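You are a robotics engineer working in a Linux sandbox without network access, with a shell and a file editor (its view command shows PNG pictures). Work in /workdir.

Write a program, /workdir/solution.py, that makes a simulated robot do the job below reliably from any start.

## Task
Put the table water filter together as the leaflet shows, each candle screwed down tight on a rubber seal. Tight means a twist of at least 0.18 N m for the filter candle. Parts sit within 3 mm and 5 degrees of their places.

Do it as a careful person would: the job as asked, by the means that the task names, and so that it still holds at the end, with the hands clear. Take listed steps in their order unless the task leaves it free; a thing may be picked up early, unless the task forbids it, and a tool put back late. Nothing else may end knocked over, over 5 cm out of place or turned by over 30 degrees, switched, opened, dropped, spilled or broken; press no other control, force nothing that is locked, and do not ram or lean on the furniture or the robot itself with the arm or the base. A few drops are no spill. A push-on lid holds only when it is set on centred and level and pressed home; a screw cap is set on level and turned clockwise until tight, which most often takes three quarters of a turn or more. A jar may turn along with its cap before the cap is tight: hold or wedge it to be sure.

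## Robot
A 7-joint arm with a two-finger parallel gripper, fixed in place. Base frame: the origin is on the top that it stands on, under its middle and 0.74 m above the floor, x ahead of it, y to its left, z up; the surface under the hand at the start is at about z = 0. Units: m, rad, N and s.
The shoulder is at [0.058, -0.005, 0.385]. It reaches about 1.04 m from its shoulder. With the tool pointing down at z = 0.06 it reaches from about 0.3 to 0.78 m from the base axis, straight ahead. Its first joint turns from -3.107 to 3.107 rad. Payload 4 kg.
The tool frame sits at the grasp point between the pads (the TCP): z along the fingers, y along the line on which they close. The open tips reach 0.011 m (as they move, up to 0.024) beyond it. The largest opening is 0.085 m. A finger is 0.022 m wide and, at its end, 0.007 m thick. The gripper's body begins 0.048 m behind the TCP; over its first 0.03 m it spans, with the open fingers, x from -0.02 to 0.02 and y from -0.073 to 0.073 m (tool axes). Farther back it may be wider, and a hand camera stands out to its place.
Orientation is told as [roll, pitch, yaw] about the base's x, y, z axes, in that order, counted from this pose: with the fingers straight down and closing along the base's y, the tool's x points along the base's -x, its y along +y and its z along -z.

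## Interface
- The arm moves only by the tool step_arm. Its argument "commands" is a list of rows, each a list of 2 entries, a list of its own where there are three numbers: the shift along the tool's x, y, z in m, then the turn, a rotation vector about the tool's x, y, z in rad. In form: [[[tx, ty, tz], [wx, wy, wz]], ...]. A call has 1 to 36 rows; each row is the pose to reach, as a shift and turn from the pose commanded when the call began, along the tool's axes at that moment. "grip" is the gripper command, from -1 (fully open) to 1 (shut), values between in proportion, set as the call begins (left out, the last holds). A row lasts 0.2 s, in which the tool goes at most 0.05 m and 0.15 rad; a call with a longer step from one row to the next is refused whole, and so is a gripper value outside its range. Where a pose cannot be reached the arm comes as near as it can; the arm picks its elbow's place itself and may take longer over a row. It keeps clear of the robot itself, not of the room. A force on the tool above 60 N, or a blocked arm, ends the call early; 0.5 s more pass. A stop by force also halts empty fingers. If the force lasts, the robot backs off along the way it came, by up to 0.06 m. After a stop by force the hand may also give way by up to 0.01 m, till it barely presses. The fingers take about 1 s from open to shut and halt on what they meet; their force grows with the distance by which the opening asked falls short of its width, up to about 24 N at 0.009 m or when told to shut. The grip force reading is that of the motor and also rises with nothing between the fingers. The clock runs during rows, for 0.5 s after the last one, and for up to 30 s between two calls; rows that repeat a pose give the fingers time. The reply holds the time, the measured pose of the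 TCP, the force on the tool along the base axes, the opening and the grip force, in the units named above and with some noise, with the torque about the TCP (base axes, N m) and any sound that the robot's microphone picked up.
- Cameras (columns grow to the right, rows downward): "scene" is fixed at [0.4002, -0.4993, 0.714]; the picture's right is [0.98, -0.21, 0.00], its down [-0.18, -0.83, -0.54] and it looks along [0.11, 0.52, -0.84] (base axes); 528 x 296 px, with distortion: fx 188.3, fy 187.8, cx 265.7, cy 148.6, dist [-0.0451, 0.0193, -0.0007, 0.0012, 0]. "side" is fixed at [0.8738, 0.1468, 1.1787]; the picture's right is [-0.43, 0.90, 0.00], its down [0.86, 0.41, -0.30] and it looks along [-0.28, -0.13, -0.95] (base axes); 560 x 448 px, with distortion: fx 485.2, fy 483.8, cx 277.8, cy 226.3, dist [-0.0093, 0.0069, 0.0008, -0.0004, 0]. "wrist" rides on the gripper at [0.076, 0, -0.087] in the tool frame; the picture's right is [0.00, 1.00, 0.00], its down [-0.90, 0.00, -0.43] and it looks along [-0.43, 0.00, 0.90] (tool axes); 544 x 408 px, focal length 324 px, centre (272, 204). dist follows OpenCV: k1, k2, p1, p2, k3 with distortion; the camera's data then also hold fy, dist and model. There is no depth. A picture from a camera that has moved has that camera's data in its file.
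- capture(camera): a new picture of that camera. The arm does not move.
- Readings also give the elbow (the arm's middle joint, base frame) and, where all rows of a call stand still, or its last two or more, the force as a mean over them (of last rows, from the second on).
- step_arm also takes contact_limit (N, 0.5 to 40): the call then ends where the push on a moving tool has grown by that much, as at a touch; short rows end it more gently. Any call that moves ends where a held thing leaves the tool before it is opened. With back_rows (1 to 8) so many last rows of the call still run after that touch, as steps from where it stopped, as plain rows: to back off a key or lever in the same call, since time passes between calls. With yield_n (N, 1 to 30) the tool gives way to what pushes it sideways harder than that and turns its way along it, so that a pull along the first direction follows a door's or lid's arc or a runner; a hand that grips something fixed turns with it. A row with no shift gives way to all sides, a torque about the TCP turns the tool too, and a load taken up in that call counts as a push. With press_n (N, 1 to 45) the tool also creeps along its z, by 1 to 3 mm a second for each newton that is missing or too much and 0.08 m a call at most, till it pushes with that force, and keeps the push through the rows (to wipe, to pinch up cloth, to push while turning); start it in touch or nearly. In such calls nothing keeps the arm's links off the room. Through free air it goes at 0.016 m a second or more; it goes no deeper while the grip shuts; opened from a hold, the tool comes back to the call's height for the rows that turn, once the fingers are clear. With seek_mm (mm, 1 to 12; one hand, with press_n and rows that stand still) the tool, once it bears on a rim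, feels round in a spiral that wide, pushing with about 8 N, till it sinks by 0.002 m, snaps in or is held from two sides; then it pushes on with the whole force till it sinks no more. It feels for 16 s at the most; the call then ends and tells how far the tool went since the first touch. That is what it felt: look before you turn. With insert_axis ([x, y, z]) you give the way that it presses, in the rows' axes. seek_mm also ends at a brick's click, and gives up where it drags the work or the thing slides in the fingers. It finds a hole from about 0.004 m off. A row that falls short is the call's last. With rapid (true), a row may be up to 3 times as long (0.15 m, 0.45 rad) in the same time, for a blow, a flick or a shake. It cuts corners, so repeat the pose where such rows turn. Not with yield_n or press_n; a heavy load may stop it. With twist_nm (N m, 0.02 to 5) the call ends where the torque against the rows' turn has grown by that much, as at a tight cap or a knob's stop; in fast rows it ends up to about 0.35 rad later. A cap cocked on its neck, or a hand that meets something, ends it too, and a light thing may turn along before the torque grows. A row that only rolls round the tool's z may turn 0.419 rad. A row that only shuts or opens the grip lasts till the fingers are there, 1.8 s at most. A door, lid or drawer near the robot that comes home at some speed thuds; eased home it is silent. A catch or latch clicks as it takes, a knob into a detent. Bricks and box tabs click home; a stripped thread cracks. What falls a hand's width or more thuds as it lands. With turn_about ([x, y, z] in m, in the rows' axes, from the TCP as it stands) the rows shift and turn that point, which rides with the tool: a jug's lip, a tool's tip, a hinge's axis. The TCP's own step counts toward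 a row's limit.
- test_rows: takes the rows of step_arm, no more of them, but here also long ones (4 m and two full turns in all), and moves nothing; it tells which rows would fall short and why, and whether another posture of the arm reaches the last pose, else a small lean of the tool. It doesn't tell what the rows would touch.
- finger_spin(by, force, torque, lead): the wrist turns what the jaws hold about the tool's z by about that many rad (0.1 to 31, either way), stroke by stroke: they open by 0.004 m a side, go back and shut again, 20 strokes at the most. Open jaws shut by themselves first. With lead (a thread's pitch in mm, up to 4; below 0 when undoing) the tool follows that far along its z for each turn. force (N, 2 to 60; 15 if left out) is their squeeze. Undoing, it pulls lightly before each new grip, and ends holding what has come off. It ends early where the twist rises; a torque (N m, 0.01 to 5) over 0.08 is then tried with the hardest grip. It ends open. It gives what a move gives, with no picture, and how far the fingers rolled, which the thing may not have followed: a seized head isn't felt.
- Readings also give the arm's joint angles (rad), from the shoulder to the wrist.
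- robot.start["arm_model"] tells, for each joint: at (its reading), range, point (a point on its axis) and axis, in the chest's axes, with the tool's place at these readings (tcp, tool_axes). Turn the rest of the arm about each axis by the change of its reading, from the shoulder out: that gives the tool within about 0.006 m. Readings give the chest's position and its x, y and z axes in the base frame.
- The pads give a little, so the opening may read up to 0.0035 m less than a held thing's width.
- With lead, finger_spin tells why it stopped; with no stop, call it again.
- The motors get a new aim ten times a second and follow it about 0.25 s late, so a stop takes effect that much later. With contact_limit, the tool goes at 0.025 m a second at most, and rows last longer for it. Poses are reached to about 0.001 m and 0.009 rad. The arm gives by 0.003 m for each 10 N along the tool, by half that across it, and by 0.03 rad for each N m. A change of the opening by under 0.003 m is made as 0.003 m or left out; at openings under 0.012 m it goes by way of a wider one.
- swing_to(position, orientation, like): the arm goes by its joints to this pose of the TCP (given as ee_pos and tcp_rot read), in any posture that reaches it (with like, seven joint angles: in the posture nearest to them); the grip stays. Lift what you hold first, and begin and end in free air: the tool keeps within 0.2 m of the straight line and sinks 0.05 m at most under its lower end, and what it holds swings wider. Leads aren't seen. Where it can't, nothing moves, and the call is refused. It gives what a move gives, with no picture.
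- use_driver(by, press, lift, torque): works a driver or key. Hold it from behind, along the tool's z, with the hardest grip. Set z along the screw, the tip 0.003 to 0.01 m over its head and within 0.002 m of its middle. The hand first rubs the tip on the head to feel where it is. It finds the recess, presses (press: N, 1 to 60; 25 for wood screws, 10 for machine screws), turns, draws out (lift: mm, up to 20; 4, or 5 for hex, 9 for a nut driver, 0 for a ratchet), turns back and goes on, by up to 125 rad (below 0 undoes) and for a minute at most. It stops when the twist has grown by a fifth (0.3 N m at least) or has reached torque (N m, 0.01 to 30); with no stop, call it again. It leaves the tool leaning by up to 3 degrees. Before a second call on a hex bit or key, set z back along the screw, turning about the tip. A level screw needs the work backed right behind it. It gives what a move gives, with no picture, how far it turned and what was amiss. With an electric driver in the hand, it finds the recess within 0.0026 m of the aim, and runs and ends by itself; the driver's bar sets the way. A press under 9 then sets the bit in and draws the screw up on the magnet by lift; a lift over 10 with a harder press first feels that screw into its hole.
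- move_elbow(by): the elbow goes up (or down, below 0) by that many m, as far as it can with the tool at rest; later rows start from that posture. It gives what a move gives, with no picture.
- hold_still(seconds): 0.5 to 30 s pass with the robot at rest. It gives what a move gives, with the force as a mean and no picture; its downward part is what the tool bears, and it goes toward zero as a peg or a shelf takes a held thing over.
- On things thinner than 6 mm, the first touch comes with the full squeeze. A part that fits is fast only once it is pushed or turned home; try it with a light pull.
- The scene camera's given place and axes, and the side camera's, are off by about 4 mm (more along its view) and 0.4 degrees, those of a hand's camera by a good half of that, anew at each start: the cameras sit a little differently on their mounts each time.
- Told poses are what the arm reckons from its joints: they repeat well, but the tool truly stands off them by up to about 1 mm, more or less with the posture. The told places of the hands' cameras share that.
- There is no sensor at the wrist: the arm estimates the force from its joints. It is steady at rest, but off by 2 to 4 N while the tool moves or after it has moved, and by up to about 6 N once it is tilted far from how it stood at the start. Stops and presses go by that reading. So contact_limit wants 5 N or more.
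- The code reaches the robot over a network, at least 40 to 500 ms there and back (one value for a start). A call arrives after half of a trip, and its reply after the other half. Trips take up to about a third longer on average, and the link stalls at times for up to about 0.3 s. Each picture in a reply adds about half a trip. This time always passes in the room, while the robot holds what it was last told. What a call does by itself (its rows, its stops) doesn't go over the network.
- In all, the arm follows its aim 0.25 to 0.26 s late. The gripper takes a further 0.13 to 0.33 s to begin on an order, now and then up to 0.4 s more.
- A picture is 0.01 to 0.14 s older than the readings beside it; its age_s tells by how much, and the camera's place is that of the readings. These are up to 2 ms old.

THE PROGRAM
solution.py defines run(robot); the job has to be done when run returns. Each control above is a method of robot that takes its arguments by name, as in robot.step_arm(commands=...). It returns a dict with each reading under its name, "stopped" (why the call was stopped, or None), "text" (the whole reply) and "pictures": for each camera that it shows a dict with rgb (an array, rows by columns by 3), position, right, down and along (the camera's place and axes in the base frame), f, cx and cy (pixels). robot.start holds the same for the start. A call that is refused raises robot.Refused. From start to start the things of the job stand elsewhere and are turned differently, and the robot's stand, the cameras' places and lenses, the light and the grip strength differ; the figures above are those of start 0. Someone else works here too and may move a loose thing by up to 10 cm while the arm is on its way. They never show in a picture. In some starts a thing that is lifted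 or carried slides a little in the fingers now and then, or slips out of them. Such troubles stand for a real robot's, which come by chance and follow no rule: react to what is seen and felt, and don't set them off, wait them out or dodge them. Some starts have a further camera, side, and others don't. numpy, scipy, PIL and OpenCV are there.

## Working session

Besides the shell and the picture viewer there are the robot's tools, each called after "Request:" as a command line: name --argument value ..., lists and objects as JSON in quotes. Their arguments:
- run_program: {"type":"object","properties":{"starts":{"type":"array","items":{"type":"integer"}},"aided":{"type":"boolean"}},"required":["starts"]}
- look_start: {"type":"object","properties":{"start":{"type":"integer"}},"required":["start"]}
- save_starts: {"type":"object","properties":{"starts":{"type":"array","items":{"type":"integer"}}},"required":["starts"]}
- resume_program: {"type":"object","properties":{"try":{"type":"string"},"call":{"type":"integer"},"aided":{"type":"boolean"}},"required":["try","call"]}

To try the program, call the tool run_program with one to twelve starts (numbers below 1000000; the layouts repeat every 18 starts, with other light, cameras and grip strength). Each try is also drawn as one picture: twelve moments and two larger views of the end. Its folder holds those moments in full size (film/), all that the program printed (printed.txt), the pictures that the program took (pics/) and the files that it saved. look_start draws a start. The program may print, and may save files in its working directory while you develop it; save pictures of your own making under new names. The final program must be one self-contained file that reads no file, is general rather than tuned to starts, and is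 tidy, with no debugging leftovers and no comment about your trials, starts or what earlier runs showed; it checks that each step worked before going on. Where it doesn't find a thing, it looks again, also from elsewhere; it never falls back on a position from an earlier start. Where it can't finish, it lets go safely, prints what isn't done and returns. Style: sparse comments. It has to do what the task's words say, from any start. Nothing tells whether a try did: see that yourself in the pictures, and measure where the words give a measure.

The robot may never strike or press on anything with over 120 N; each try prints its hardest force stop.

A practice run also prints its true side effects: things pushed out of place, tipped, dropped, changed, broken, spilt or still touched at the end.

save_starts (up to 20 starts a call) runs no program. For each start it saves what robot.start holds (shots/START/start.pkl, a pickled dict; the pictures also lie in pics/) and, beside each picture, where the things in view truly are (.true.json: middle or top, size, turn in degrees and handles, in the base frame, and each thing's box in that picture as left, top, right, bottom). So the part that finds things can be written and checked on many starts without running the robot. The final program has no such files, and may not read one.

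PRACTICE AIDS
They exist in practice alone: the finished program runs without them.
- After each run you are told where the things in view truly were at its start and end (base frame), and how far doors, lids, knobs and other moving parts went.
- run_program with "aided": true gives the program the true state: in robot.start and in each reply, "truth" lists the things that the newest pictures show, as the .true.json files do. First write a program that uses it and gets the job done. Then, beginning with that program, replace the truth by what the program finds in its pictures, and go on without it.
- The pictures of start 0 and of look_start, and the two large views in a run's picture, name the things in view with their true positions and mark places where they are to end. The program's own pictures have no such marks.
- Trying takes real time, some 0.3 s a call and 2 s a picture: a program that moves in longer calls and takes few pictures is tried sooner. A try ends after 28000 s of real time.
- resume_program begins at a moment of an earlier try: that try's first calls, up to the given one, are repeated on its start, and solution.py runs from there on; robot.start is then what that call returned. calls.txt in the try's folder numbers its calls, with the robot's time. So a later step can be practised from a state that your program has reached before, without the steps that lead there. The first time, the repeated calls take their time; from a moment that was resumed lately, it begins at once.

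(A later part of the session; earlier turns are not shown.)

```bash
cd /workdir && cat src/b_vision.py
```

```text
# ---------------------------------------------------------------- seeing

def rings(*profile):
    return np.vstack([circle(r, z, 64) for r, z in profile])


def sheet(across, up):
    """Points on the leaflet's page; it spans -1 to 1 across and 0 to 1 up."""
    across, up = combinations(across, up)
    return np.c_[0.21 * across, -0.096 + 0.153 * up, 0.265 * up]


@dataclass
class Outline:
    """The edge of the hull of some points; a colour is stronger inside it (sign 1) or outside."""
    colour: str
    points: np.ndarray
    sign: int = 1
    through: np.ndarray = None
    behind: np.ndarray = None


def seal_outlines(bulge):
    def oval(radius, z):
        return rings((radius, z)) * [1 + bulge / radius, 1 - bulge / radius, 1]

    low, high = oval(0.0075, 0.0015), oval(0.0075, 0.0078)
    return [Outline('red', np.vstack([oval(0.016, 0.001), oval(0.016, 0.0078)])),
            Outline('red', low, -1, high), Outline('red', high, -1, low)]


CANDLE_FOOT = rings((0.0235, 0), (0.0235, 0.016))
CANDLE_BODY = rings((0.0232, 0.016), *[(0.0232 * np.cos(a), 0.0715 + 0.018 * np.sin(a)) for a in np.linspace(0, 1.5, 8)])
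DRUM_MOUTH = rings((0.080, 0.1223))
STRAINER_WELL = rings((0.0737, 0.004)), rings((0.0745, 0.0205))
OUTLINES = {
    'seal': seal_outlines(0),
    'squeezed seal': seal_outlines(0.0004),
    'candle': [Outline('cream', CANDLE_BODY), Outline('blue', CANDLE_FOOT, behind=CANDLE_BODY)],
    'candle from below': [Outline('cream', CANDLE_BODY, behind=CANDLE_FOOT), Outline('blue', CANDLE_FOOT)],
    'crock': [Outline('light', rings((0.089, 0.093), (0.089, 0.100)))],
    'drum': [Outline('light', rings((0.0832, 0.1223))), Outline('light', DRUM_MOUTH, -1),
             Outline('black', rings((0.0833, 0.014)), -1, behind=rings((0.0832, 0.1223))),
             Outline('black', rings((0.080, 0.014)), 1, DRUM_MOUTH)],
    'strainer': [Outline('green', rings((0.087, 0.018), (0.087, 0.0217), (0.0775, 0.0015))),
                 Outline('green', STRAINER_WELL[0], -1, STRAINER_WELL[1]),
                 Outline('green', STRAINER_WELL[1], -1, STRAINER_WELL[0])],
    'lid': [Outline('blue', rings((0.087, 0.0055), (0.087, 0.011), (0.0125, 0.034)))],
    'leaflet': [Outline('cream', sheet((-1, 1), (0, 1)))]}
HOLES = [Outline('light', rings((0.0034, 0)) + stud, -1) for stud in STUDS]
LEAST_STEP = {'red': 0.2, 'blue': 0.08, 'green': 0.2, 'cream': 0.12, 'light': 0.06, 'black': 0.12}

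# The level circle that a thing is first spotted by: colour, height, radius, width of the band, least contrast.
CUES = {'seal': ('red', 0.006, 0.016, 0.007, 0.3), 'candle': ('pale', 0.068, 0.024, 0.016, 0.12),
        'lying candle': ('pale', 0.023, 0.026, 0.02, 0.1), 'crock': ('white', 0.1, 0.089, 0.014, 0.12),
        'drum': ('white', 0.122, 0.0835, 0.004, 0.05), 'strainer': ('green', 0.02, 0.087, 0.011, 0.25),
        'lid': ('blue', 0.009, 0.087, 0.014, 0.25)}
# How far a fit may shift and turn a held thing: along the pads, across them and downward, then about these.
HELD = {'seal': (0.0005, 0.0003, 0.0015, 0.003, 0.002, 0), 'candle': (0.001, 0.0003, 0.002, 0.005, 0.03, 0.005),
        'drum': (0.003, 0.0005, 0.002, 0.01, 0.02, 0), 'strainer': (0.001, 0.001, 0.002, 0.02, 0.03, 0),
        'lid': (0.001, 0.001, 0.002, 0.02, 0.03, 0)}


class View:
    def __init__(self, picture, arm, tint, mount, held=None):
        self.picture, self.tool = picture, (arm.p, arm.R)
        level = unit(np.cross(UP, arm.R[:, 1]))
        self.hanging = np.c_[level, arm.R[:, 1], np.cross(level, arm.R[:, 1])]
        self.f, self.centre = picture['f'], np.array([picture['cx'], picture['cy']]) - 0.5
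        self.rgb = cv2.GaussianBlur(picture['rgb'].astype(np.float32), (0, 0), 0.7)
        self.doubt = 0.0005 if mount.any() else 0.002
        self.mount(mount)
        self.balance(tint)
        self.free = np.pad(np.ones(np.array(self.rgb.shape[:2]) - 6, np.float32), 3)
        half, tip = arm.width / 2, tip_reach(arm.width)
        pad = np.vstack([corners((-0.011, 0.011), (half, half + out), [tip - z]) for out, z in ((0.008, 0), (0.015, 0.038))])
        link = np.vstack([corners((-0.013, 0.013), (half + 0.003, half + 0.02), [tip - 0.036]),
                          corners((-0.019, 0.019), (half * 0.7 - 0.002, half / 2 + 0.055), [-0.055])])
        for part in (pad, link, pad * [1, -1, 1], link * [1, -1, 1]):
            self.cover(part @ arm.R.T + arm.p)
        self.past_fingers = self.free.copy()
        if held:
            self.cover(held.carried_by(*self.tool).place(np.vstack([o.points for o in OUTLINES[held.kind]])))

    def balance(self, tint):
        r, g, b = cv2.split(self.rgb / np.float32(tint))
        level = (r + g + b) / 3 + 10
        warmth = (r - b) / level
        warmth = 4 * np.clip(np.minimum(warmth, 0.45 - warmth), -0.1, 0.18)
        white = np.clip(np.log(level / np.median(level[:len(level) * 3 // 5])), -0.15, 0.5)
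        pale = np.clip(white + np.minimum(warmth, 0.45), 0, 0.7)
        page = cv2.morphologyEx(pale * (white > 0.05), cv2.MORPH_CLOSE, np.ones((21, 21)))
        printed = cv2.blur(np.maximum(0, page - pale), (61, 61)) > 0.02
        self.maps = {'red': np.clip((r - g - np.abs(g - b)) / level / 0.8, 0, 1),
                     'blue': np.clip(np.minimum(b - r, 2 * (b - g)) / level / 0.7, 0, 1),
                     'green': np.clip((g - np.maximum(r, b)) / level / 0.5, 0, 1),
                     'light': level / 160, 'black': np.maximum(0, 1 - level / 160), 'cream': warmth, 'white': white,
                     'pale': pale, 'paper': page * printed - 0.2}

    def mount(self, error):
        """Places the camera, given how far it sits off its told place."""
        told = np.array([self.picture[k] for k in ('right', 'down', 'along')]).T
        self.origin, self.axes = self.picture['position'] + told @ error[:3], told @ turn(error[3:])

    def project(self, points):
        local = (points - self.origin) @ self.axes
        return self.f * local[..., :2] / np.maximum(local[..., 2:], 1e-3) + self.centre, local[..., 2]

    def cover(self, points):
        pixels, depth = self.project(points)
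        if (depth > 0.02).sum() > 2:
            hull = cv2.convexHull(np.round(pixels[depth > 0.02]).astype(np.int32))
            cv2.fillConvexPoly(self.free, hull, 0)
            cv2.polylines(self.free, [hull], True, 0, 7)

    def ignore(self, leaflet):
        if leaflet:
            self.cover(leaflet.place(sheet(np.linspace(-1, 1, 9), np.linspace(0, 1, 9))))

    @staticmethod
    def read(image, pixels):
        return map_coordinates(image, [pixels[..., 1], pixels[..., 0]], order=1)

    def sample(self, colour, points):
        pixels = self.project(points)[0]
        return self.read(self.maps[colour], pixels) * self.read(self.free, pixels)

    def spots(self, cue, floor):
        """Places on a level where a cue stands out, the clearest first."""
        colour, height, radius, band, least = CUES[cue]
        cell = band / 4 if cue != 'drum' else band / 2
        span = np.arange(-0.65, 0.65, cell)
        corner = np.r_[self.origin[:2] + span[0], floor + height]
        plane = self.axes.T @ np.c_[[cell, 0, 0], [0, cell, 0], corner - self.origin]
        warp = np.array([[self.f, 0, self.centre[0]], [0, self.f, self.centre[1]], [0, 0, 1]]) @ plane
        value, seen = (cv2.warpPerspective(image, warp, (len(span),) * 2, flags=cv2.WARP_INVERSE_MAP | cv2.INTER_LINEAR)
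                       for image in (self.maps[colour] * self.free, self.free))
        steps = np.arange(len(span))
        ahead = plane[2, 0] * steps + plane[2, 1] * steps[:, None] + plane[2, 2] > 0.02
        n = int((radius + band) / cell)
        off = np.hypot(*np.mgrid[-n:n + 1, -n:n + 1]) * cell - radius
        contrast = 0
        for side in (-1, 1):
            kernel = (np.abs(off - side * band / 2) < band / 2).astype(np.float32)
            total, share = (cv2.filter2D(a * ahead, -1, kernel / kernel.sum(), borderType=0) for a in (value, seen))
            contrast = contrast - side * total / np.maximum(share, 0.01) - (share < 0.3)
        rows, columns = np.nonzero((contrast > least) & (contrast == cv2.dilate(contrast, np.ones((9, 9)))))
        best = np.argsort(-contrast[rows, columns])[:4 * COUNT[cue.split()[-1]]]
        return np.c_[corner[:2] + cell * np.c_[columns, rows][best], np.full(len(best), floor)]

    def trace(self, thing, outline):
        """Points along an outline where the thing does not hide it, with the outward way in the picture."""
        points = thing.place(outline.points)
        pixels, depth = self.project(points)
        if depth.min() < 0.02:
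            return np.zeros((0, 3)), np.zeros((0, 2))
        hull = cv2.convexHull(pixels.astype(np.float32), returnPoints=False)[:, 0]
        hull = np.r_[hull, hull[0]]
        sides = np.diff(pixels[hull], axis=0)
        run = np.r_[0, np.cumsum(length(sides))]
        at = np.linspace(0, run[-1], int(np.clip(run[-1] / 4, 12, 200)) + 1)[1:] - 0.01
        points = np.stack([np.interp(at, run, a) for a in points[hull].T], 1)
        normals = unit(sides[np.searchsorted(run, at) - 1])[:, ::-1] * [1, -1]
        for other, sign in ((outline.through, 1), (outline.behind, -1)):
            if other is not None:
                hull = cv2.convexHull(self.project(thing.place(other))[0].astype(np.float32))
                keep = np.array([sign * cv2.pointPolygonTest(hull, u, True) > (0 if sign > 0 else 2.5)
                                 for u in self.project(points)[0].tolist()], bool)
                points, normals = points[keep], normals[keep]
        return points, normals

    def edges(self, thing, outline, reach, free):
        """Looks across an outline: its points and normals, the offsets of the edges, and the share in view."""
        points, normals = self.trace(thing, outline)
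        pixels, depth = self.project(points)
        seen = self.read(free, pixels) > 0.9
        points, normals, pixels, depth = points[seen], normals[seen], pixels[seen], depth[seen]
        wide = int(np.clip(reach * self.f / depth.mean(), 2, 40)) if seen.any() else 2
        across = np.arange(-wide - 2, wide + 3)
        where = pixels[:, None] + across[:, None] * normals[:, None]

        def fall(colour):
            profile = self.read(self.maps[colour], where)
            return outline.sign * (profile[:, :-2] - profile[:, 2:])

        step = fall(outline.colour) + (np.abs(fall('light')) if outline.colour == 'cream' else 0)
        before, peak, after = step[:, :-2], step[:, 1:-1], step[:, 2:]
        good = (peak >= before) & (peak > after) & (peak > LEAST_STEP[outline.colour])
        good &= self.read(free, where[:, 2:-2]) > 0.9
        best = np.arange(len(points)), np.argmax(good * np.minimum(peak, 1) / (1 + 2 * (across[2:-2] / wide) ** 2), 1)
        fine = 0.5 * (after - before)[best] / np.maximum((2 * peak - before - after)[best], 1e-6)
        offsets = np.where(good[best], across[2:-2][best[1]] + fine, np.nan)
        return points, normals, offsets, len(seen)

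    def outlines(self, thing):
        below = thing.kind == 'candle' and (self.origin - thing.p) @ thing.R[:, 2] < 0.016
        return OUTLINES['candle from below' if below else thing.kind]

    def fit(self, thing, freedom, reach=0.008, outlines=None, in_hand=False):
        """Moves a thing till its outlines lie on edges; also returns how well the picture bears it out."""
        axes, free = (self.hanging, self.past_fingers) if in_hand else (np.eye(3), self.free)
        moved = np.zeros(6)
        for reach in (reach, reach, reach / 2, 0.002, 0.001):
            shape = outlines or self.outlines(thing)
            *parts, counts = zip(*[self.edges(thing, outline, reach, free) for outline in shape])
            points, normals, offsets = (np.concatenate(a) for a in parts)
            found, offsets = np.isfinite(offsets), np.nan_to_num(offsets)
            if found.sum() < 6:
                return thing, 0.0
            # Each colour may bleed a little over its edges.
            bleed = np.array([[o.sign * (o.colour == c) for c in LEAST_STEP] for o in shape])
            bleed = np.repeat(bleed, [len(a) for a in parts[0]], 0)
            local = (points - self.origin) @ self.axes
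            zoom = self.f / local[:, 2]
            pull = zoom[:, None] * np.c_[normals, -(normals * local[:, :2]).sum(1) / local[:, 2]] @ self.axes.T
            J = np.c_[np.c_[pull @ axes, np.cross(points - thing.middle, pull) @ axes] * freedom, 0.4 * bleed]
            step, prior = np.zeros(J.shape[1]), np.r_[moved, np.zeros(len(LEAST_STEP))]
            for _ in range(5):
                weights = found / (1 + ((offsets - J @ step) / np.maximum(0.5, reach / 3 * zoom)) ** 2)
                weighted = J.T * weights * min(2, 60 / found.sum())
                step = np.linalg.solve(weighted @ J + np.eye(len(step)), weighted @ offsets - prior)
            moved += step[:6]
            shift, spin = (step[:6] * freedom).reshape(2, 3) @ axes.T
            thing = Thing(thing.kind, thing.middle + shift + turn(spin) @ (thing.p - thing.middle), turn(spin) @ thing.R)
        close = found & (np.abs(offsets - J @ step) < 0.7 + 0.0006 * zoom)
        if in_hand:
            return thing, close.mean()
        weakest = ((close @ np.abs(bleed) + 2) / (np.abs(bleed).sum(0) + 2)).min()
        return thing, max(weakest, 0.8 * close.mean()) * min(1, 0.4 + len(points) / sum(counts))

    def settle(self, guess, reach=0.008):
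        """Fits a thing that rests on a level; the camera's height is in some doubt."""
        turns = guess.kind == 'leaflet' or not guess.upright
        thing, support = self.fit(guess, np.array([0.02, 0.02, self.doubt, 0, 0, 0.3 * turns]), reach)
        rise = abs(thing.p[2] - guess.p[2])
        return Thing(guess.kind, np.r_[thing.p[:2], guess.p[2]], thing.R), support * (rise < 0.003 + 3 * self.doubt)

    def along_bar(self, strainer):
        frames = strainer.R @ about('z', np.radians(np.arange(-90, 90)))
        reaches = np.r_[-0.066:-0.015:0.006, 0.018:0.067:0.006]
        points = strainer.place([0, 0, 0.005]) + reaches[:, None] * frames[:, None, :, 0]
        green = self.read(self.maps['green'], self.project(points)[0]).mean(1)
        return Thing('strainer', strainer.p, frames[np.argmax(sum(np.roll(green, k) for k in range(-2, 3)))])

    def lying_at(self, spot):
        """The lying candle near a spot that best matches a blue foot and a pale body."""
        yaw, along, across = combinations(np.radians(np.arange(0, 360, 8)), np.arange(-0.075, -0.025, 0.005), (-0.006, 0, 0.006))
        frames = lying(yaw)
        feet = spot + RADIUS['candle'] * UP + along[:, None] * frames[:, :, 2] + across[:, None] * frames[:, :, 1]

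        def mean(colour, *ranges):
            return self.sample(colour, feet[:, None] + corners(*ranges) @ frames.mT).mean(1)

        top = [-0.016], (-0.014, 0, 0.014)
        score = mean('blue', *top, (0.004, 0.012)) - mean('blue', *top, [0.022]) + 2 * mean('pale', *top, (0.025, 0.05, 0.072))
        score -= mean('pale', [0], (-0.029, 0.029), (0.025, 0.05, 0.072))
        return Thing('candle', feet[np.argmax(score)], frames[np.argmax(score)])

    def find(self, kind, floor=0.0, hints=()):
        """The things of a kind that rest on a level, the surest first; less is asked of one that is expected."""
        guesses = [Thing(kind, p) for p in self.spots(kind, floor)]
        if kind == 'candle':
            guesses += [self.lying_at(p) for p in self.spots('lying candle', floor)]
        fits = [self.settle(t, 0.008 if t.upright else 0.012) for t in guesses]
        for hint, reach in [(t, reach) for t in hints for reach in (0.003, 0.008)]:
            thing, support = self.settle(hint, reach)
            fits.append((thing, support + 0.15 * (length(thing.middle - hint.middle) < 0.008)))
        found = []
        for thing, support in sorted(fits, key=lambda fit: -fit[1]):
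            ray = unit(thing.middle - self.origin)
            if support > 0.7 and all(length(np.cross(t.middle - self.origin, ray)) > 1.2 * RADIUS[kind] for t in found):
                found.append(self.along_bar(thing) if kind == 'strainer' else thing)
                found[-1].support = support
        return found

    def find_crock(self, known, capped=0):
        """The crock by its flange, then by the holes in its open studs; None where it is not to be seen."""
        guesses = [known] * bool(known) + [Thing('crock', p, known.R if known else np.eye(3)) for p in self.spots('crock', 0)]
        for crock, support in sorted(map(self.settle, guesses), key=lambda fit: -fit[1]):
            self.support = support
            if support < (0.45 if capped else 0.6):
                break
            if capped == 3:
                if self.sample('pale', crock.place(STUDS + 0.06 * UP)).max() > 0.4:
                    return crock
                continue
            frames = crock.R @ about('z', np.radians(np.arange(-60, 60, 1.5)))
            points = crock.p + (STUDS[capped:, None] + rings((0.001, 0), (0.005, 0))[::8]) @ frames.mT[:, None]
            light = self.sample('light', points)
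            depth = (1 - light[..., :8].mean(-1) / np.maximum(np.median(light[..., 8:], -1), 0.8)) * (light.min(-1) > 0)
            depth *= np.median(light[..., 8:], -1) > 0.8
            best = np.argmax(depth.sum(1))
            self.depth = depth[best]
            if depth[best].max() > 0.15:
                holes = [hole for hole, clear in zip(HOLES[capped:], depth[best] > 0.1) if clear]
                return self.fit(Thing('crock', crock.p, frames[best]), np.array([0.001, 0.001, 0, 0, 0, 0.05]), 0.002, holes)[0]

    def shows(self, thing, blocks):
        """Whether nothing keeps a thing out of this picture."""
        ray = thing.middle + np.linspace(0.05, 1, 40)[:, None] * (self.origin - thing.middle)
        return self.read(self.free, self.project(thing.middle[None])[0])[0] > 0.9 and distance(ray, blocks).min() > 0

    def in_hand(self, held):
        """How a thing lies between the fingers, in the tool's frame; None where it is not about there."""
        was, fits = held.carried_by(*self.tool), []
        outlines = OUTLINES['squeezed seal'] if held.kind == 'seal' else None
        for aside in (0, -0.005, 0.005) if held.kind == 'drum' else [0]:
            for slide, reach in ((0, 0.002), (0.003, 0.003), (0.007, 0.003), (0.011, 0.003), (0.005, 0.01)):
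                guess = Thing(was.kind, was.p + self.hanging @ [aside, 0, slide], was.R)
                thing, support = self.fit(guess, np.array(HELD[held.kind]), reach, outlines, in_hand=True)
                fits.append((thing, support - 0.04 * bool(slide)))
        thing, support = max(fits, key=lambda fit: fit[1])
        self.support = support
        if support > 0.5:
            return (self.along_bar(thing) if held.kind == 'strainer' else thing).seen_from(*self.tool)


def find_leaflet(views, crock):
    """The likeliest pose of the printed page, which faces the crock, and how well the pictures bear it out."""
    def paper(points):
        return sum(view.sample('paper', points) for view in views)

    x, y = combinations(np.arange(-0.4, 1.1, 0.025), np.arange(-0.9, 0.9, 0.025))
    places = np.c_[x, y, np.zeros(len(x))]
    places = places[np.argsort(-paper(places + 0.14 * UP))[:500]]
    frames = about('z', np.radians(np.arange(0, 360, 7.5)))
    inside = sheet(np.linspace(-0.9, 0.9, 6), (0.08, 0.35, 0.65, 0.92))
    outside = np.vstack([sheet((-1.12, 1.12), (0.1, 0.37, 0.63, 0.9)), sheet(np.linspace(-0.9, 0.9, 6), (-0.09, 1.09))])
    on, around = (paper(places[:, None, None] + points @ frames.mT) for points in (inside, outside))
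    score = on.mean(-1) - np.maximum(0, around).mean(-1)
    back = frames[:, :, 1].T
    score[((crock.p - places) @ back > -0.1) | (-places @ back > 0.15)] = -np.inf
    fits = []
    for i, k in zip(*np.unravel_index(np.argsort(-score, axis=None)[:10], score.shape)):
        for view in views:
            leaflet, support = view.settle(Thing('leaflet', places[i], frames[k]), 0.025)
            fits.append((leaflet, support * min(1, score[i, k] / 0.25)))
    return max(fits, key=lambda fit: fit[1])


class Eye:
    """The hand's camera, with its colour cast and the error of its mount."""

    def __init__(self, arm):
        self.arm, self.tint, self.mount = arm, np.ones(3), np.zeros(6)

    def look(self, held=None):
        picture = self.arm.robot.capture(camera='wrist')['pictures']['wrist']
        return View(picture, self.arm, self.tint, self.mount, held)

    def balance(self, views):
        """Takes the colour cast from the grey table."""
        table, colours = corners(np.arange(0.25, 0.7, 0.01), np.arange(-0.25, 0.35, 0.01), [0]), []
        for view in views:
            pixels = view.project(table)[0]
            columns, rows = pixels[view.read(view.free, pixels) > 0.9].astype(int).T
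            colours.append(view.rgb[rows, columns] + 1)
        colours = np.vstack(colours)
        self.tint = np.median(colours / colours[:, 1:2], 0)
        for view in views:
            view.balance(self.tint)

    def calibrate(self, views, crock):
        """Finds the mount's error from several looks at the studs; returns the crock as it truly stands."""
        sightings = []
        for view in views:
            seen = view.find_crock(crock)
            for stud, hole in zip(STUDS, HOLES if seen else []):
                there, support = view.fit(seen, np.array([0.01, 0.01, 0, 0, 0, 0]), 0.002, [hole])
                if support > 0.8:
                    sightings.append((view, stud, view.project(there.place(stud))[0]))
        if len(sightings) < 8:
            raise Setback('the studs are not clear in the pictures')
        spread = np.r_[[0.002] * 3, [0.005] * 3]

        def placed(v):
            return Thing('crock', crock.p + [*v[:2], 0], about('z', v[2]) @ crock.R)

        def misfit(v):
            for view in views:
                view.mount(v[3:])
            errors = [view.project(placed(v).place(stud))[0] - pixel for view, stud, pixel in sightings]
            return np.r_[np.ravel(errors), 0.3 * v[3:] / spread]

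        result = least_squares(misfit, np.r_[0, 0, 0, self.mount], loss='soft_l1', f_scale=0.5, x_scale=0.001)
        self.result = result
        if np.median(np.abs(result.fun)) > 1:
            raise Setback('the looks at the studs do not agree')
        self.mount, crock = result.x[3:], placed(result.x)
        frames = crock.R @ about('z', np.radians([0, 120, 240]))
        tap = crock.p + corners((0.105, 0.115, 0.125), [0], (0.03, 0.045)) @ frames.mT
        return Thing('crock', crock.p, frames[np.argmax(sum(view.sample('blue', tap).mean(1) for view in views))])
```

```bash
cd /workdir && cat src/c_plan.py
```

```text
# ---------------------------------------------------------------- planning

YAWS = np.radians(np.arange(-180, 180, 15))
FLIP = np.radians(45)

# Opening before the grip, opening asked for, width when held, height of the finger tips over the foot.
GRIP = {'seal': (0.046, 0.0275, 0.030, 0.0016), 'candle': (0.066, 0.0, 0.0455, 0.053),
        'drum': (0.030, 0.0, 0.003, 0.092), 'strainer': (0.040, 0.0, 0.016, 0.0066),
        'lid': (0.050, 0.0, 0.025, 0.018)}


@dataclass
class Grasp:
    """A tool pose in the frame of a thing, the way up from it, and what follows: mount, stand or lay."""
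    thing: Thing
    p: np.ndarray
    R: np.ndarray
    away: np.ndarray
    opening: float
    then: str
    cost: float

    def pose(self):
        return self.thing.place(self.p), self.thing.R @ self.R


def way_up(R, kind):
    """From a grip to the pose over it: between the fingers, and for a small thing partly along the tool."""
    way = unit(UP - R[:, 2, 1:2] * R[:, :, 1])
    if kind in ('seal', 'candle'):
        way = way - R[:, :, 2]
    return way * HOVER / way[:, 2:]


def upright_grips(thing, azimuth):
    kind = thing.kind
    _, _, width, low = GRIP[kind]
    steepest = {'seal': 45, 'candle': 45, 'drum': 20, 'strainer': 45, 'lid': 50}[kind]
    leans = np.radians([a for a in (0, 10, -10, 20, -20, 30, -30, 38, -38, 45, 50) if abs(a) <= steepest])
    yaw, lean, side = combinations(azimuth + YAWS, leans, [-DRUM_WALL, DRUM_WALL] if kind == 'drum' else [0.0])
    R = about('z', yaw) @ DOWN @ about('y', lean)
    tip, corner = tip_reach(width) * R[:, :, 2], -0.011 * np.sign(lean)[:, None] * R[:, :, 0]
    share = np.minimum(2 * np.abs(lean), 0.65) if kind == 'seal' else np.abs(lean)
    p = thing.p + side[:, None] * R[:, :, 1] - tip - share[:, None] * corner
    if kind == 'candle':
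        low = low - 0.02 * np.abs(lean)
    p[:, 2] = thing.p[2] + low - tip[:, 2] - corner[:, 2]
    direct = np.abs(lean) < (0.01 if kind == 'candle' else 0.36)
    return p, R, np.full(len(p), GRIP[kind][0]), np.where(direct, 'mount', 'stand'), 3 * np.abs(lean) + 2.0 * ~direct


def lying_grips(thing, pitches=(45, 38, 52, 25, 12, 0, -12, -25, -35, -45), rolls=(0, 12, -12, 20, -20, 28, -28), sides=(0, 1)):
    """Grips across a lying candle. One that points well towards its foot can stand it up."""
    pitch, roll, side = combinations(np.radians(pitches), np.radians(rolls), np.pi * np.array(sides))
    frame = about('z', heading(-thing.R[:, 2]) + np.pi) @ DOWN @ about('x', roll)
    R = frame @ about('y', pitch) @ about('z', side)
    opening = np.where(np.abs(roll) > 0.3, 0.055, GRIP['candle'][0])
    depth = tip_reach(0.046) * np.cos(pitch) + 0.011 * np.abs(np.sin(pitch))
    lift = np.maximum(0.002, depth - (0.0205 - (opening / 2 + 0.004) * np.abs(np.sin(roll))) / np.cos(roll))
    p = thing.middle - lift[:, None] * frame[:, :, 2]
    stands = pitch > 0.6
    cost = np.where(stands, 2 + 3 * np.abs(pitch - FLIP), 5 + np.abs(pitch)) + 3 * np.abs(roll)
    return p, R, opening, np.where(stands, 'stand', 'lay'), np.where(depth - lift > 0.006, cost, np.inf)


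def centred(held):
    """A thing in the tool's frame as the closing fingers leave it."""
    if held.kind == 'drum':
        return Thing('drum', np.r_[held.p[0], np.sign(held.p[1]) * DRUM_WALL, held.p[2]], held.R)
    axis = unit(held.R[:, 2] * [1, 0, 1])
    p = held.middle * [1, 0, 1] - axis * HEIGHT[held.kind] / 2
    x = UP if held.kind == 'candle' and abs(axis[2]) < 0.95 else held.R[:, 0] if held.kind == 'strainer' else np.eye(3)[0]
    x = unit(x - (x @ axis) * axis)
    return Thing(held.kind, p, np.c_[x, np.cross(axis, x), axis])


class Planner:
    def __init__(self, arm):
        self.arm, self.model = arm, arm.model
        self.failed = []

    def rate(self, p, R, away, balls, blocks):
        """Cost of coming to each pose from over it: infinite where the arm would hit or fall short."""
        cost = np.zeros(len(p))
        for share in (0.0, 1.0, 0.2, 0.5):
            left = np.flatnonzero(np.isfinite(cost))
            if not len(left):
                break
            q, slack = self.model.solve(p[left] + share * away[left], R[left])
            clear = self.model.clearance(q, balls, blocks)
            worry = 1.5 * np.maximum(0, 1 - clear / 0.02) ** 2 + np.maximum(0, 1 - slack / 0.25) ** 2
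            if share == 1.0:
                worry += 0.1 * np.abs(q - self.arm.q).max(1) + 0.1 * q[:, 6] ** 2
            cost[left] += np.where((slack > 0) & (clear > 0.002), worry, np.inf)
        return cost

    def grasp(self, thing, blocks, grips=None):
        azimuth = heading(thing.p - self.model.shoulder)
        p, R, opening, then, cost = grips or (upright_grips(thing, azimuth) if thing.upright else lying_grips(thing))
        away = way_up(R, thing.kind)
        for p_bad, R_bad in self.failed:
            cost += 4 * (length(p - p_bad) < 0.02) * (length(rotvec(R_bad.T @ R)) < 0.33)
        # What a thing rests on is no obstacle to the finger tips.
        blocks = np.array(blocks)
        blocks[np.abs(blocks[:, 3] - thing.floor) < 0.01, 3] = thing.floor - 0.01
        for wide in np.unique(opening):
            these = opening == wide
            cost[these] += self.rate(p[these], R[these], away[these], hand_balls(wide), blocks)
        i = np.argmin(cost)
        return Grasp(thing, (p[i] - thing.p) @ thing.R, thing.R.T @ R[i], away[i], opening[i], then[i], cost[i])

    def putting(self, held, places, frames, blocks, away=None):
        """Costs of putting the held thing into each of the given poses."""
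        R = frames @ held.R.T
        p = places - R @ held.p
        away = way_up(R, held.kind) if away is None else np.tile(away, (len(p), 1))
        return self.rate(p, R, away, hand_balls(GRIP[held.kind][0]), blocks)

    def spot(self, held, table, blocks, goal, upright):
        """A free place on the table where the held thing can be put down and gripped better."""
        x, y = combinations(np.arange(0.0, 0.8, 0.04), np.arange(-0.6, 0.6, 0.04))
        spots = np.c_[x, y, np.zeros(len(x))]
        room = np.minimum(distance(spots, blocks), distance(spots + 0.09 * UP, blocks))
        room -= RADIUS[held.kind] if upright else 0.05
        usable = (table.find_simplex(spots[:, :2]) >= 0) & (room > 0.015)
        usable &= np.abs(length(spots[:, :2] - self.model.shoulder[:2]) - 0.5) < 0.19
        spots, room = spots[usable], room[usable]
        worry = length(spots - goal) + length(spots[:, :2] - self.arm.p[:2]) + 20 * np.maximum(0, 0.07 - room)
        for batch in np.array_split(np.argsort(worry), len(spots) // 20 + 1):
            i, yaw = combinations(batch, YAWS)
            frames = about('z', yaw) if upright else lying(yaw)
            places = spots[i] + (0 if upright else RADIUS['candle'] * UP - HEIGHT['candle'] / 2 * frames[:, :, 2])
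            cost = worry[i] + self.putting(held, places, frames, blocks)
            for k in np.argsort(cost)[:np.isfinite(cost).sum()][:80]:
                thing = Thing(held.kind, places[k], frames[k])
                after = self.grasp(thing, blocks, None if upright else lying_grips(thing, [45], [0], [0]))
                if after.cost < 3.5 and after.then == ('mount' if upright else 'stand'):
                    return thing
        raise Setback(f'no free place to put the {held.kind} down')

    def way_out(self, balls, away, blocks):
        """The least shift, low over the table, that gets a held thing out from under the robot's stand."""
        reach, angle = combinations(np.arange(0, 0.12, 0.01), YAWS)
        shifts = np.c_[reach * np.cos(angle), reach * np.sin(angle), np.full(len(reach), 0.012)]
        centres = self.arm.p + balls[:, :3] @ self.arm.R.T + np.linspace(0, 1, 12)[:, None, None] * away
        if (distance(centres, STAND) - balls[:, 3]).min() > 0.012:
            return None
        clear = np.array([(distance(centres + shift, blocks) - balls[:, 3]).min() for shift in shifts])
        return shifts[np.argmax(np.minimum(clear, 0.02) - 0.05 * reach)]

    def route(self, p, R, balls, blocks):
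        """Postures to pass through on a clear way to a pose, as low as may be."""
        model = self.model
        goal, slack = model.solve(p[None], R[None])
        if slack[0] < -0.07:
            raise Setback('a pose is out of reach')
        ends = np.array([self.arm.q, goal[0]])
        blocks = blocks + [block((0, 0), 2, 0.1)]
        wanted = min(0.03, model.clearance(ends, balls, blocks).min() - 0.004)
        tips, frames = model.forward(ends)[:2]
        options = [[]]
        for level in (0.24, 0.31, 0.38, 0.45):
            raised = np.c_[tips[:, :2], np.maximum(tips[:, 2], level)]
            wrist = raised - WRIST * frames[:, :, 2] - model.shoulder
            raised += wrist * (np.clip(length(wrist), 0.3, 0.69) / length(wrist) - 1)[:, None]
            vias, slack = model.solve(raised, frames)
            first, last = ([q] if ok else [] for q, ok in zip(vias, (tips[:, 2] < level - 0.02) & (slack > -0.07)))
            options += [first, last, first + last]
        middle = np.r_[np.clip(ends[:, 0].mean(), -0.6, 0.6), 0.25, 0, 1.55, 0, 1.34, ends[:, 6].mean()]
        best = -np.inf, None
        for vias in options + [first + [middle] + last]:
            stops = [ends[0], *vias, ends[1]]
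            path = np.vstack([np.linspace(a, b, 50) for a, b in zip(stops, stops[1:])])
            clear = model.clearance(path, balls, blocks).min()
            if clear >= wanted:
                return stops[1:]
            best = max(best, (clear, stops[1:]), key=lambda option: option[0])
        if best[0] < 0.004:
            raise Setback('no clear way for the arm')
        return best[1]
```

```bash
cd /workdir && sed -n 1,270p src/d_job.py
```

```text
# ---------------------------------------------------------------- the job

# Places of the hand's camera over the table: x, y, z, heading and tilt in degrees.
OVERVIEW = [(0.30, 0.30, 0.60, 70, -10), (0.62, 0.25, 0.62, 30, 0), (0.68, -0.18, 0.62, -20, 0),
            (0.36, -0.28, 0.62, -60, -6), (0.42, 0.0, 0.60, 0, -15)]
CLOSER = [(0.17, 0.40, 0.50, 90, -18), (0.45, 0.45, 0.52, 45, -5), (0.55, 0.08, 0.52, 0, -15),
          (0.85, 0.0, 0.52, 0, 10), (0.58, -0.36, 0.55, -40, -5), (0.20, -0.38, 0.52, -85, -15)]
# Looks at the studs that tell how the camera sits: wrist angle, height, shift along the tool's x and y.
CALIBRATION = [(2.1, 0.245, -0.02, 0.03), (0.7, 0.33, 0.02, -0.05), (-0.7, 0.245, -0.02, -0.03), (-2.1, 0.28, 0.0, 0.04)]
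# Height of a part's foot where it can first touch on the way down, and where it has to get to.
LANDING = {'seal': (0.120, 0.1165), 'candle': (0.120, 0.1165), 'drum': (0.107, 0.1025),
           'strainer': (0.222, 0.2065), 'lid': (0.225, 0.2205)}
THREAD = 6 * np.pi
STROKE = 6.0
ATTEMPTS = 10


class Job:
    def __init__(self, robot):
        self.arm = Arm(robot)
        self.eye = Eye(self.arm)
        self.planner = Planner(self.arm)
        self.crock = self.leaflet = self.held = self.table = None
        self.loose, self.fitted = [], []
        self.on_seat = False

    # -------- what is where

    def blocks(self, *skip):
        things = self.loose + [self.leaflet]
        if self.crock and self.crock not in skip:
            things += [self.crock] + [t.carried_by(self.crock.p, self.crock.R) for t in self.fitted]
        return STAND + [b for t in things if t and t not in skip for b in t.blocks()]

    def lying_about(self, kind):
        return [t for t in self.loose if t.kind == kind]

    def done(self, kind):
        return sum(t.kind == kind for t in self.fitted)

    def due(self, kind):
        return COUNT[kind] - self.done(kind) - bool(self.held and self.held.kind == kind)

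    def note(self, view, kind, on_crock=False):
        """Brings the list of loose things of a kind up to date with a picture."""
        known = self.lying_about(kind)
        taken = [t.carried_by(self.crock.p, self.crock.R) for t in self.fitted if t.kind == kind]
        floors = {0.0, on_crock * (DECK if COUNT[kind] > 1 else SEAT[kind])} | {t.floor for t in known}
        found = [t for floor in floors for t in view.find(kind, floor, [k for k in known if k.floor == floor])
                 if all(length(t.middle - other.middle) > 0.012 for other in taken)
                 and (not floor or length((t.middle - self.crock.p)[:2]) < RADIUS['crock'])]
        unseen = [t for t in known if all(length(t.middle - f.middle) > 0.03 for f in found)]
        unseen.sort(key=lambda t: view.shows(t, self.blocks(t)))
        self.loose = [t for t in self.loose if t.kind != kind] + (found + unseen)[:self.due(kind)]
        return [t for t in found if t in self.loose]

    def note_all(self, view, but=None):
        view.ignore(self.leaflet)
        for kind in SEAT:
            if kind != but and self.due(kind):
                self.note(view, kind)

    def note_crock(self, view):
        """Finds the crock, by the uppermost part on it; tells whether that is in the picture."""
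        top = self.fitted[-1].kind if self.fitted else None
        if top in ('drum', 'strainer', 'lid'):
            hint = self.fitted[-1].carried_by(self.crock.p, self.crock.R)
            found = next((Thing('crock', t.p * [1, 1, 0], self.crock.R) for t in view.find(top, SEAT[top], [hint])), None)
        else:
            found = view.find_crock(self.crock, self.done('candle'))
        self.crock = found or self.crock
        return bool(found)

    def viewpoint(self, place, height):
        way = (place - self.arm.model.shoulder)[:2]
        tilt = np.clip(length(way) - 0.6, -0.3, 0.2)
        return *(place[:2] - height * tilt * unit(way)), height, np.degrees(heading(way)), np.degrees(tilt)

    def views(self, viewpoints):
        for x, y, z, pan, tilt in viewpoints:
            R = about('z', np.radians(pan + 180)) @ DOWN @ about('y', np.radians(tilt) + CAMERA_PITCH)
            try:
                self.travel(np.array([x, y, z]) - R @ CAMERA, R, None if self.held else WIDEST)
            except Setback:
                continue
            yield self.eye.look(self.held)

    def study(self, views):
        for view in views:
            self.note_crock(view)
        if self.crock and not self.leaflet:
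            guess = find_leaflet(views, self.crock)[0]
            views += self.views([self.viewpoint(guess.place([0, -0.13, 0]), 0.62)])
            leaflet, support = find_leaflet(views, self.crock)
            print('leaflet', support, leaflet.p, np.degrees(heading(leaflet.R[:, 0])))
            self.leaflet = leaflet if support > 0.6 else None
        for view in views:
            self.note_all(view)

    def survey(self):
        arm = self.arm
        arm.line(np.r_[arm.p[:2], max(arm.p[2], 0.44)], opening=WIDEST)
        views = list(self.views(OVERVIEW if arm.q[0] > 0 else OVERVIEW[-2::-1] + OVERVIEW[-1:]))
        self.eye.balance(views)
        self.study(views)
        for view in self.views(CLOSER if not self.complete() else []):
            views.append(view)
            self.study(views)
            if self.complete():
                break
        if not self.crock:
            raise Setback('the crock is not to be seen')
        self.table = Delaunay([t.middle[:2] for t in self.loose + [self.crock]] + [[0.05, 0.1], [0.05, -0.1]])

    def complete(self):
        return self.crock and self.leaflet and all(len(self.lying_about(k)) == self.due(k) for k in SEAT)

    def search(self, kind, place):
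        """Looks for a missing part: down on a place, then from ever farther off; tells whether all are found."""
        others = sorted(OVERVIEW + CLOSER, key=lambda v: length(place[:2] - v[:2]))
        for view in self.views([self.viewpoint(place, 0.47)] + others):
            self.note_all(view, but=kind)
            self.note(view, kind, on_crock=True)
            if len(self.lying_about(kind)) == self.due(kind):
                return True
        return False

    def looking_down(self, target, wrist, height, x=0.0, y=0.0):
        R = about('z', heading(target - self.arm.model.shoulder) + np.pi + wrist) @ DOWN
        return np.r_[target[:2], height] + R @ [x, y, 0], R

    def over_crock(self):
        """Looks at the crock from above, and for the crock where it has gone."""
        height = 0.2 + max([0.12] + [t.p[2] + HEIGHT[t.kind] for t in self.fitted])
        for _ in range(2):
            self.travel(*self.looking_down(self.crock.p, 0.0, height), opening=None if self.held else WIDEST)
            if self.note_crock(self.eye.look(self.held)):
                return
            if not any(self.note_crock(view) for view in self.views(OVERVIEW[::-1] + CLOSER)):
                break
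        raise Setback('the crock is not to be seen')

    def calibrate(self):
        views = []
        for look in CALIBRATION if self.arm.q[6] > 0 else CALIBRATION[::-1]:
            try:
                self.travel(*self.looking_down(self.crock.p, *look), opening=WIDEST)
            except Setback:
                continue
            views.append(self.eye.look())
            if not self.note_crock(views[-1]):
                self.over_crock()
                raise Setback('the crock has moved')
        self.crock = self.eye.calibrate(views, self.crock)

    # -------- moving

    def balls(self):
        balls = hand_balls(self.arm.width)
        return np.vstack([balls, self.held.balls()]) if self.held else balls

    def moved(self, done):
        if self.held and ('left the tool' in self.arm.stopped or abs(self.arm.width - GRIP[self.held.kind][2]) > 0.012):
            self.check_hold()
        if not done:
            raise Setback(self.arm.stopped)

    def travel(self, p, R, opening=None):
        if opening and abs(opening - self.arm.opening) > 0.002:
            self.arm.grip(opening)
        *vias, goal = self.planner.route(p, R, self.balls(), self.blocks())
        for q in vias:
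            self.moved(self.arm.swing(q))
        self.moved(self.arm.swing(goal, (p, R)))

    def rise(self, way=HOVER * UP):
        """Goes up from a thing; the first stretch is straight up."""
        goal = self.arm.p + way
        shares = np.array([0.06, 0.14, 0.3, 0.53, 0.77, 1.0])[:, None]
        points = self.arm.p + shares * way * np.where(shares < 0.1, UP, 1)
        done = self.arm.follow(points, np.tile(self.arm.R, (len(points), 1, 1)))
        self.moved(done or not self.held and self.arm.line(goal))

    def get_clear(self):
        lowest = (self.arm.p + self.balls()[:, :3] @ self.arm.R.T)[:, 2].min()
        over_crock = self.crock and length((self.arm.p - self.crock.p)[:2]) < 0.16
        missing = (0.27 if over_crock else HOVER) - lowest
        if missing > 0.01:
            self.arm.line(self.arm.p + way_up(self.arm.R[None], 'seal')[0] * missing / HOVER)

    # -------- picking up and putting down

    def check_hold(self):
        """Sees how the thing lies in the hand by now; returns the picture."""
        arm, kind = self.arm, self.held.kind
        if arm.squeeze < 2.5 or arm.width < GRIP[kind][2] - (0.002 if kind == 'drum' else 0.006):
            self.held, place = None, arm.p
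            arm.grip(GRIP[kind][0])
            self.get_clear()
            self.search(kind, place)
            raise Setback(f'the {kind} is not in the hand')
        view = self.eye.look(self.held)
        held = view.in_hand(self.held)
        if held is None:
            raise BadGrip(f'the {kind} lies oddly in the hand')
        print('in hand', kind, view.support, np.round((held.middle - self.held.middle) * 1e3, 1), np.round(np.degrees(rotvec(held.R @ self.held.R.T)), 1))
        self.held = held
        return view

    def best_grasp(self, kind):
        if not self.lying_about(kind):
            self.search(kind, self.crock.p)
        if not self.lying_about(kind):
            raise Setback(f'no {kind} is to be seen')
        grasps = [self.planner.grasp(t, self.blocks(t)) for t in self.lying_about(kind)]
        return min(grasps, key=lambda g: g.cost - 10 * bool(g.thing.floor))

    def follow_thing(self, grasp, view):
        """Moves a grasp along with its thing; tells whether that is still about where it was."""
        old = grasp.thing
        found = [t for t in self.note(view, old.kind) if length(t.middle - old.middle) < 0.008
                 and t.R[:, 2] @ old.R[:, 2] > 0.985]
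        if not found:
            self.loose = [t for t in self.loose if t is not old]
            return False
        p, R = grasp.pose()
        grasp.thing = new = found[0]
        if new.upright:
            grasp.p, grasp.R = (p - old.p) @ new.R, new.R.T @ R
        return True

    def approach(self, grasp):
        """Goes down to a thing, looking on the way; returns it as last seen, or None where it has moved."""
        arm, thing = self.arm, grasp.thing
        for height in (0.04 if thing.upright else 0.055, 0.0):
            view = self.eye.look()
            if height:
                self.note_all(view, but=thing.kind)
            if not self.follow_thing(grasp, view):
                return None
            p, R = grasp.pose()
            goal = p + height / HOVER * grasp.away
            if arm.touch(goal, R, force=12 if height else 8) and length(arm.p - goal) > 0.003:
                print(f'Setback: the hand met something by the {thing.kind}')
                return None
        if not thing.upright:
            return grasp.thing
        thing, support = self.eye.look().settle(grasp.thing, 0.003)
        print('bottom', thing.kind, support, np.round((thing.middle - grasp.thing.middle) * 1e3, 1))
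        return thing if support > 0.5 and length(thing.p - grasp.thing.p) < 0.005 else grasp.thing

    def pick(self, grasp):
        """Takes a thing up; tells whether that worked."""
        arm, kind = self.arm, grasp.thing.kind
        p, R = grasp.pose()
        self.travel(p + grasp.away, R, grasp.opening)
        thing = self.approach(grasp)
        if thing:
            arm.grip(GRIP[kind][1])
            if abs(arm.width - GRIP[kind][2]) < 0.004:
                self.loose.remove(grasp.thing)
                self.held = centred(thing.seen_from(arm.p, arm.R))
                shift = self.planner.way_out(self.held.balls(), grasp.away, self.blocks())
                if shift is not None:
                    self.moved(arm.line(arm.p + shift * UP) and arm.line(arm.p + shift * [1, 1, 0], stride=0.01))
                self.rise(grasp.away)
                self.check_hold()
                return True
```

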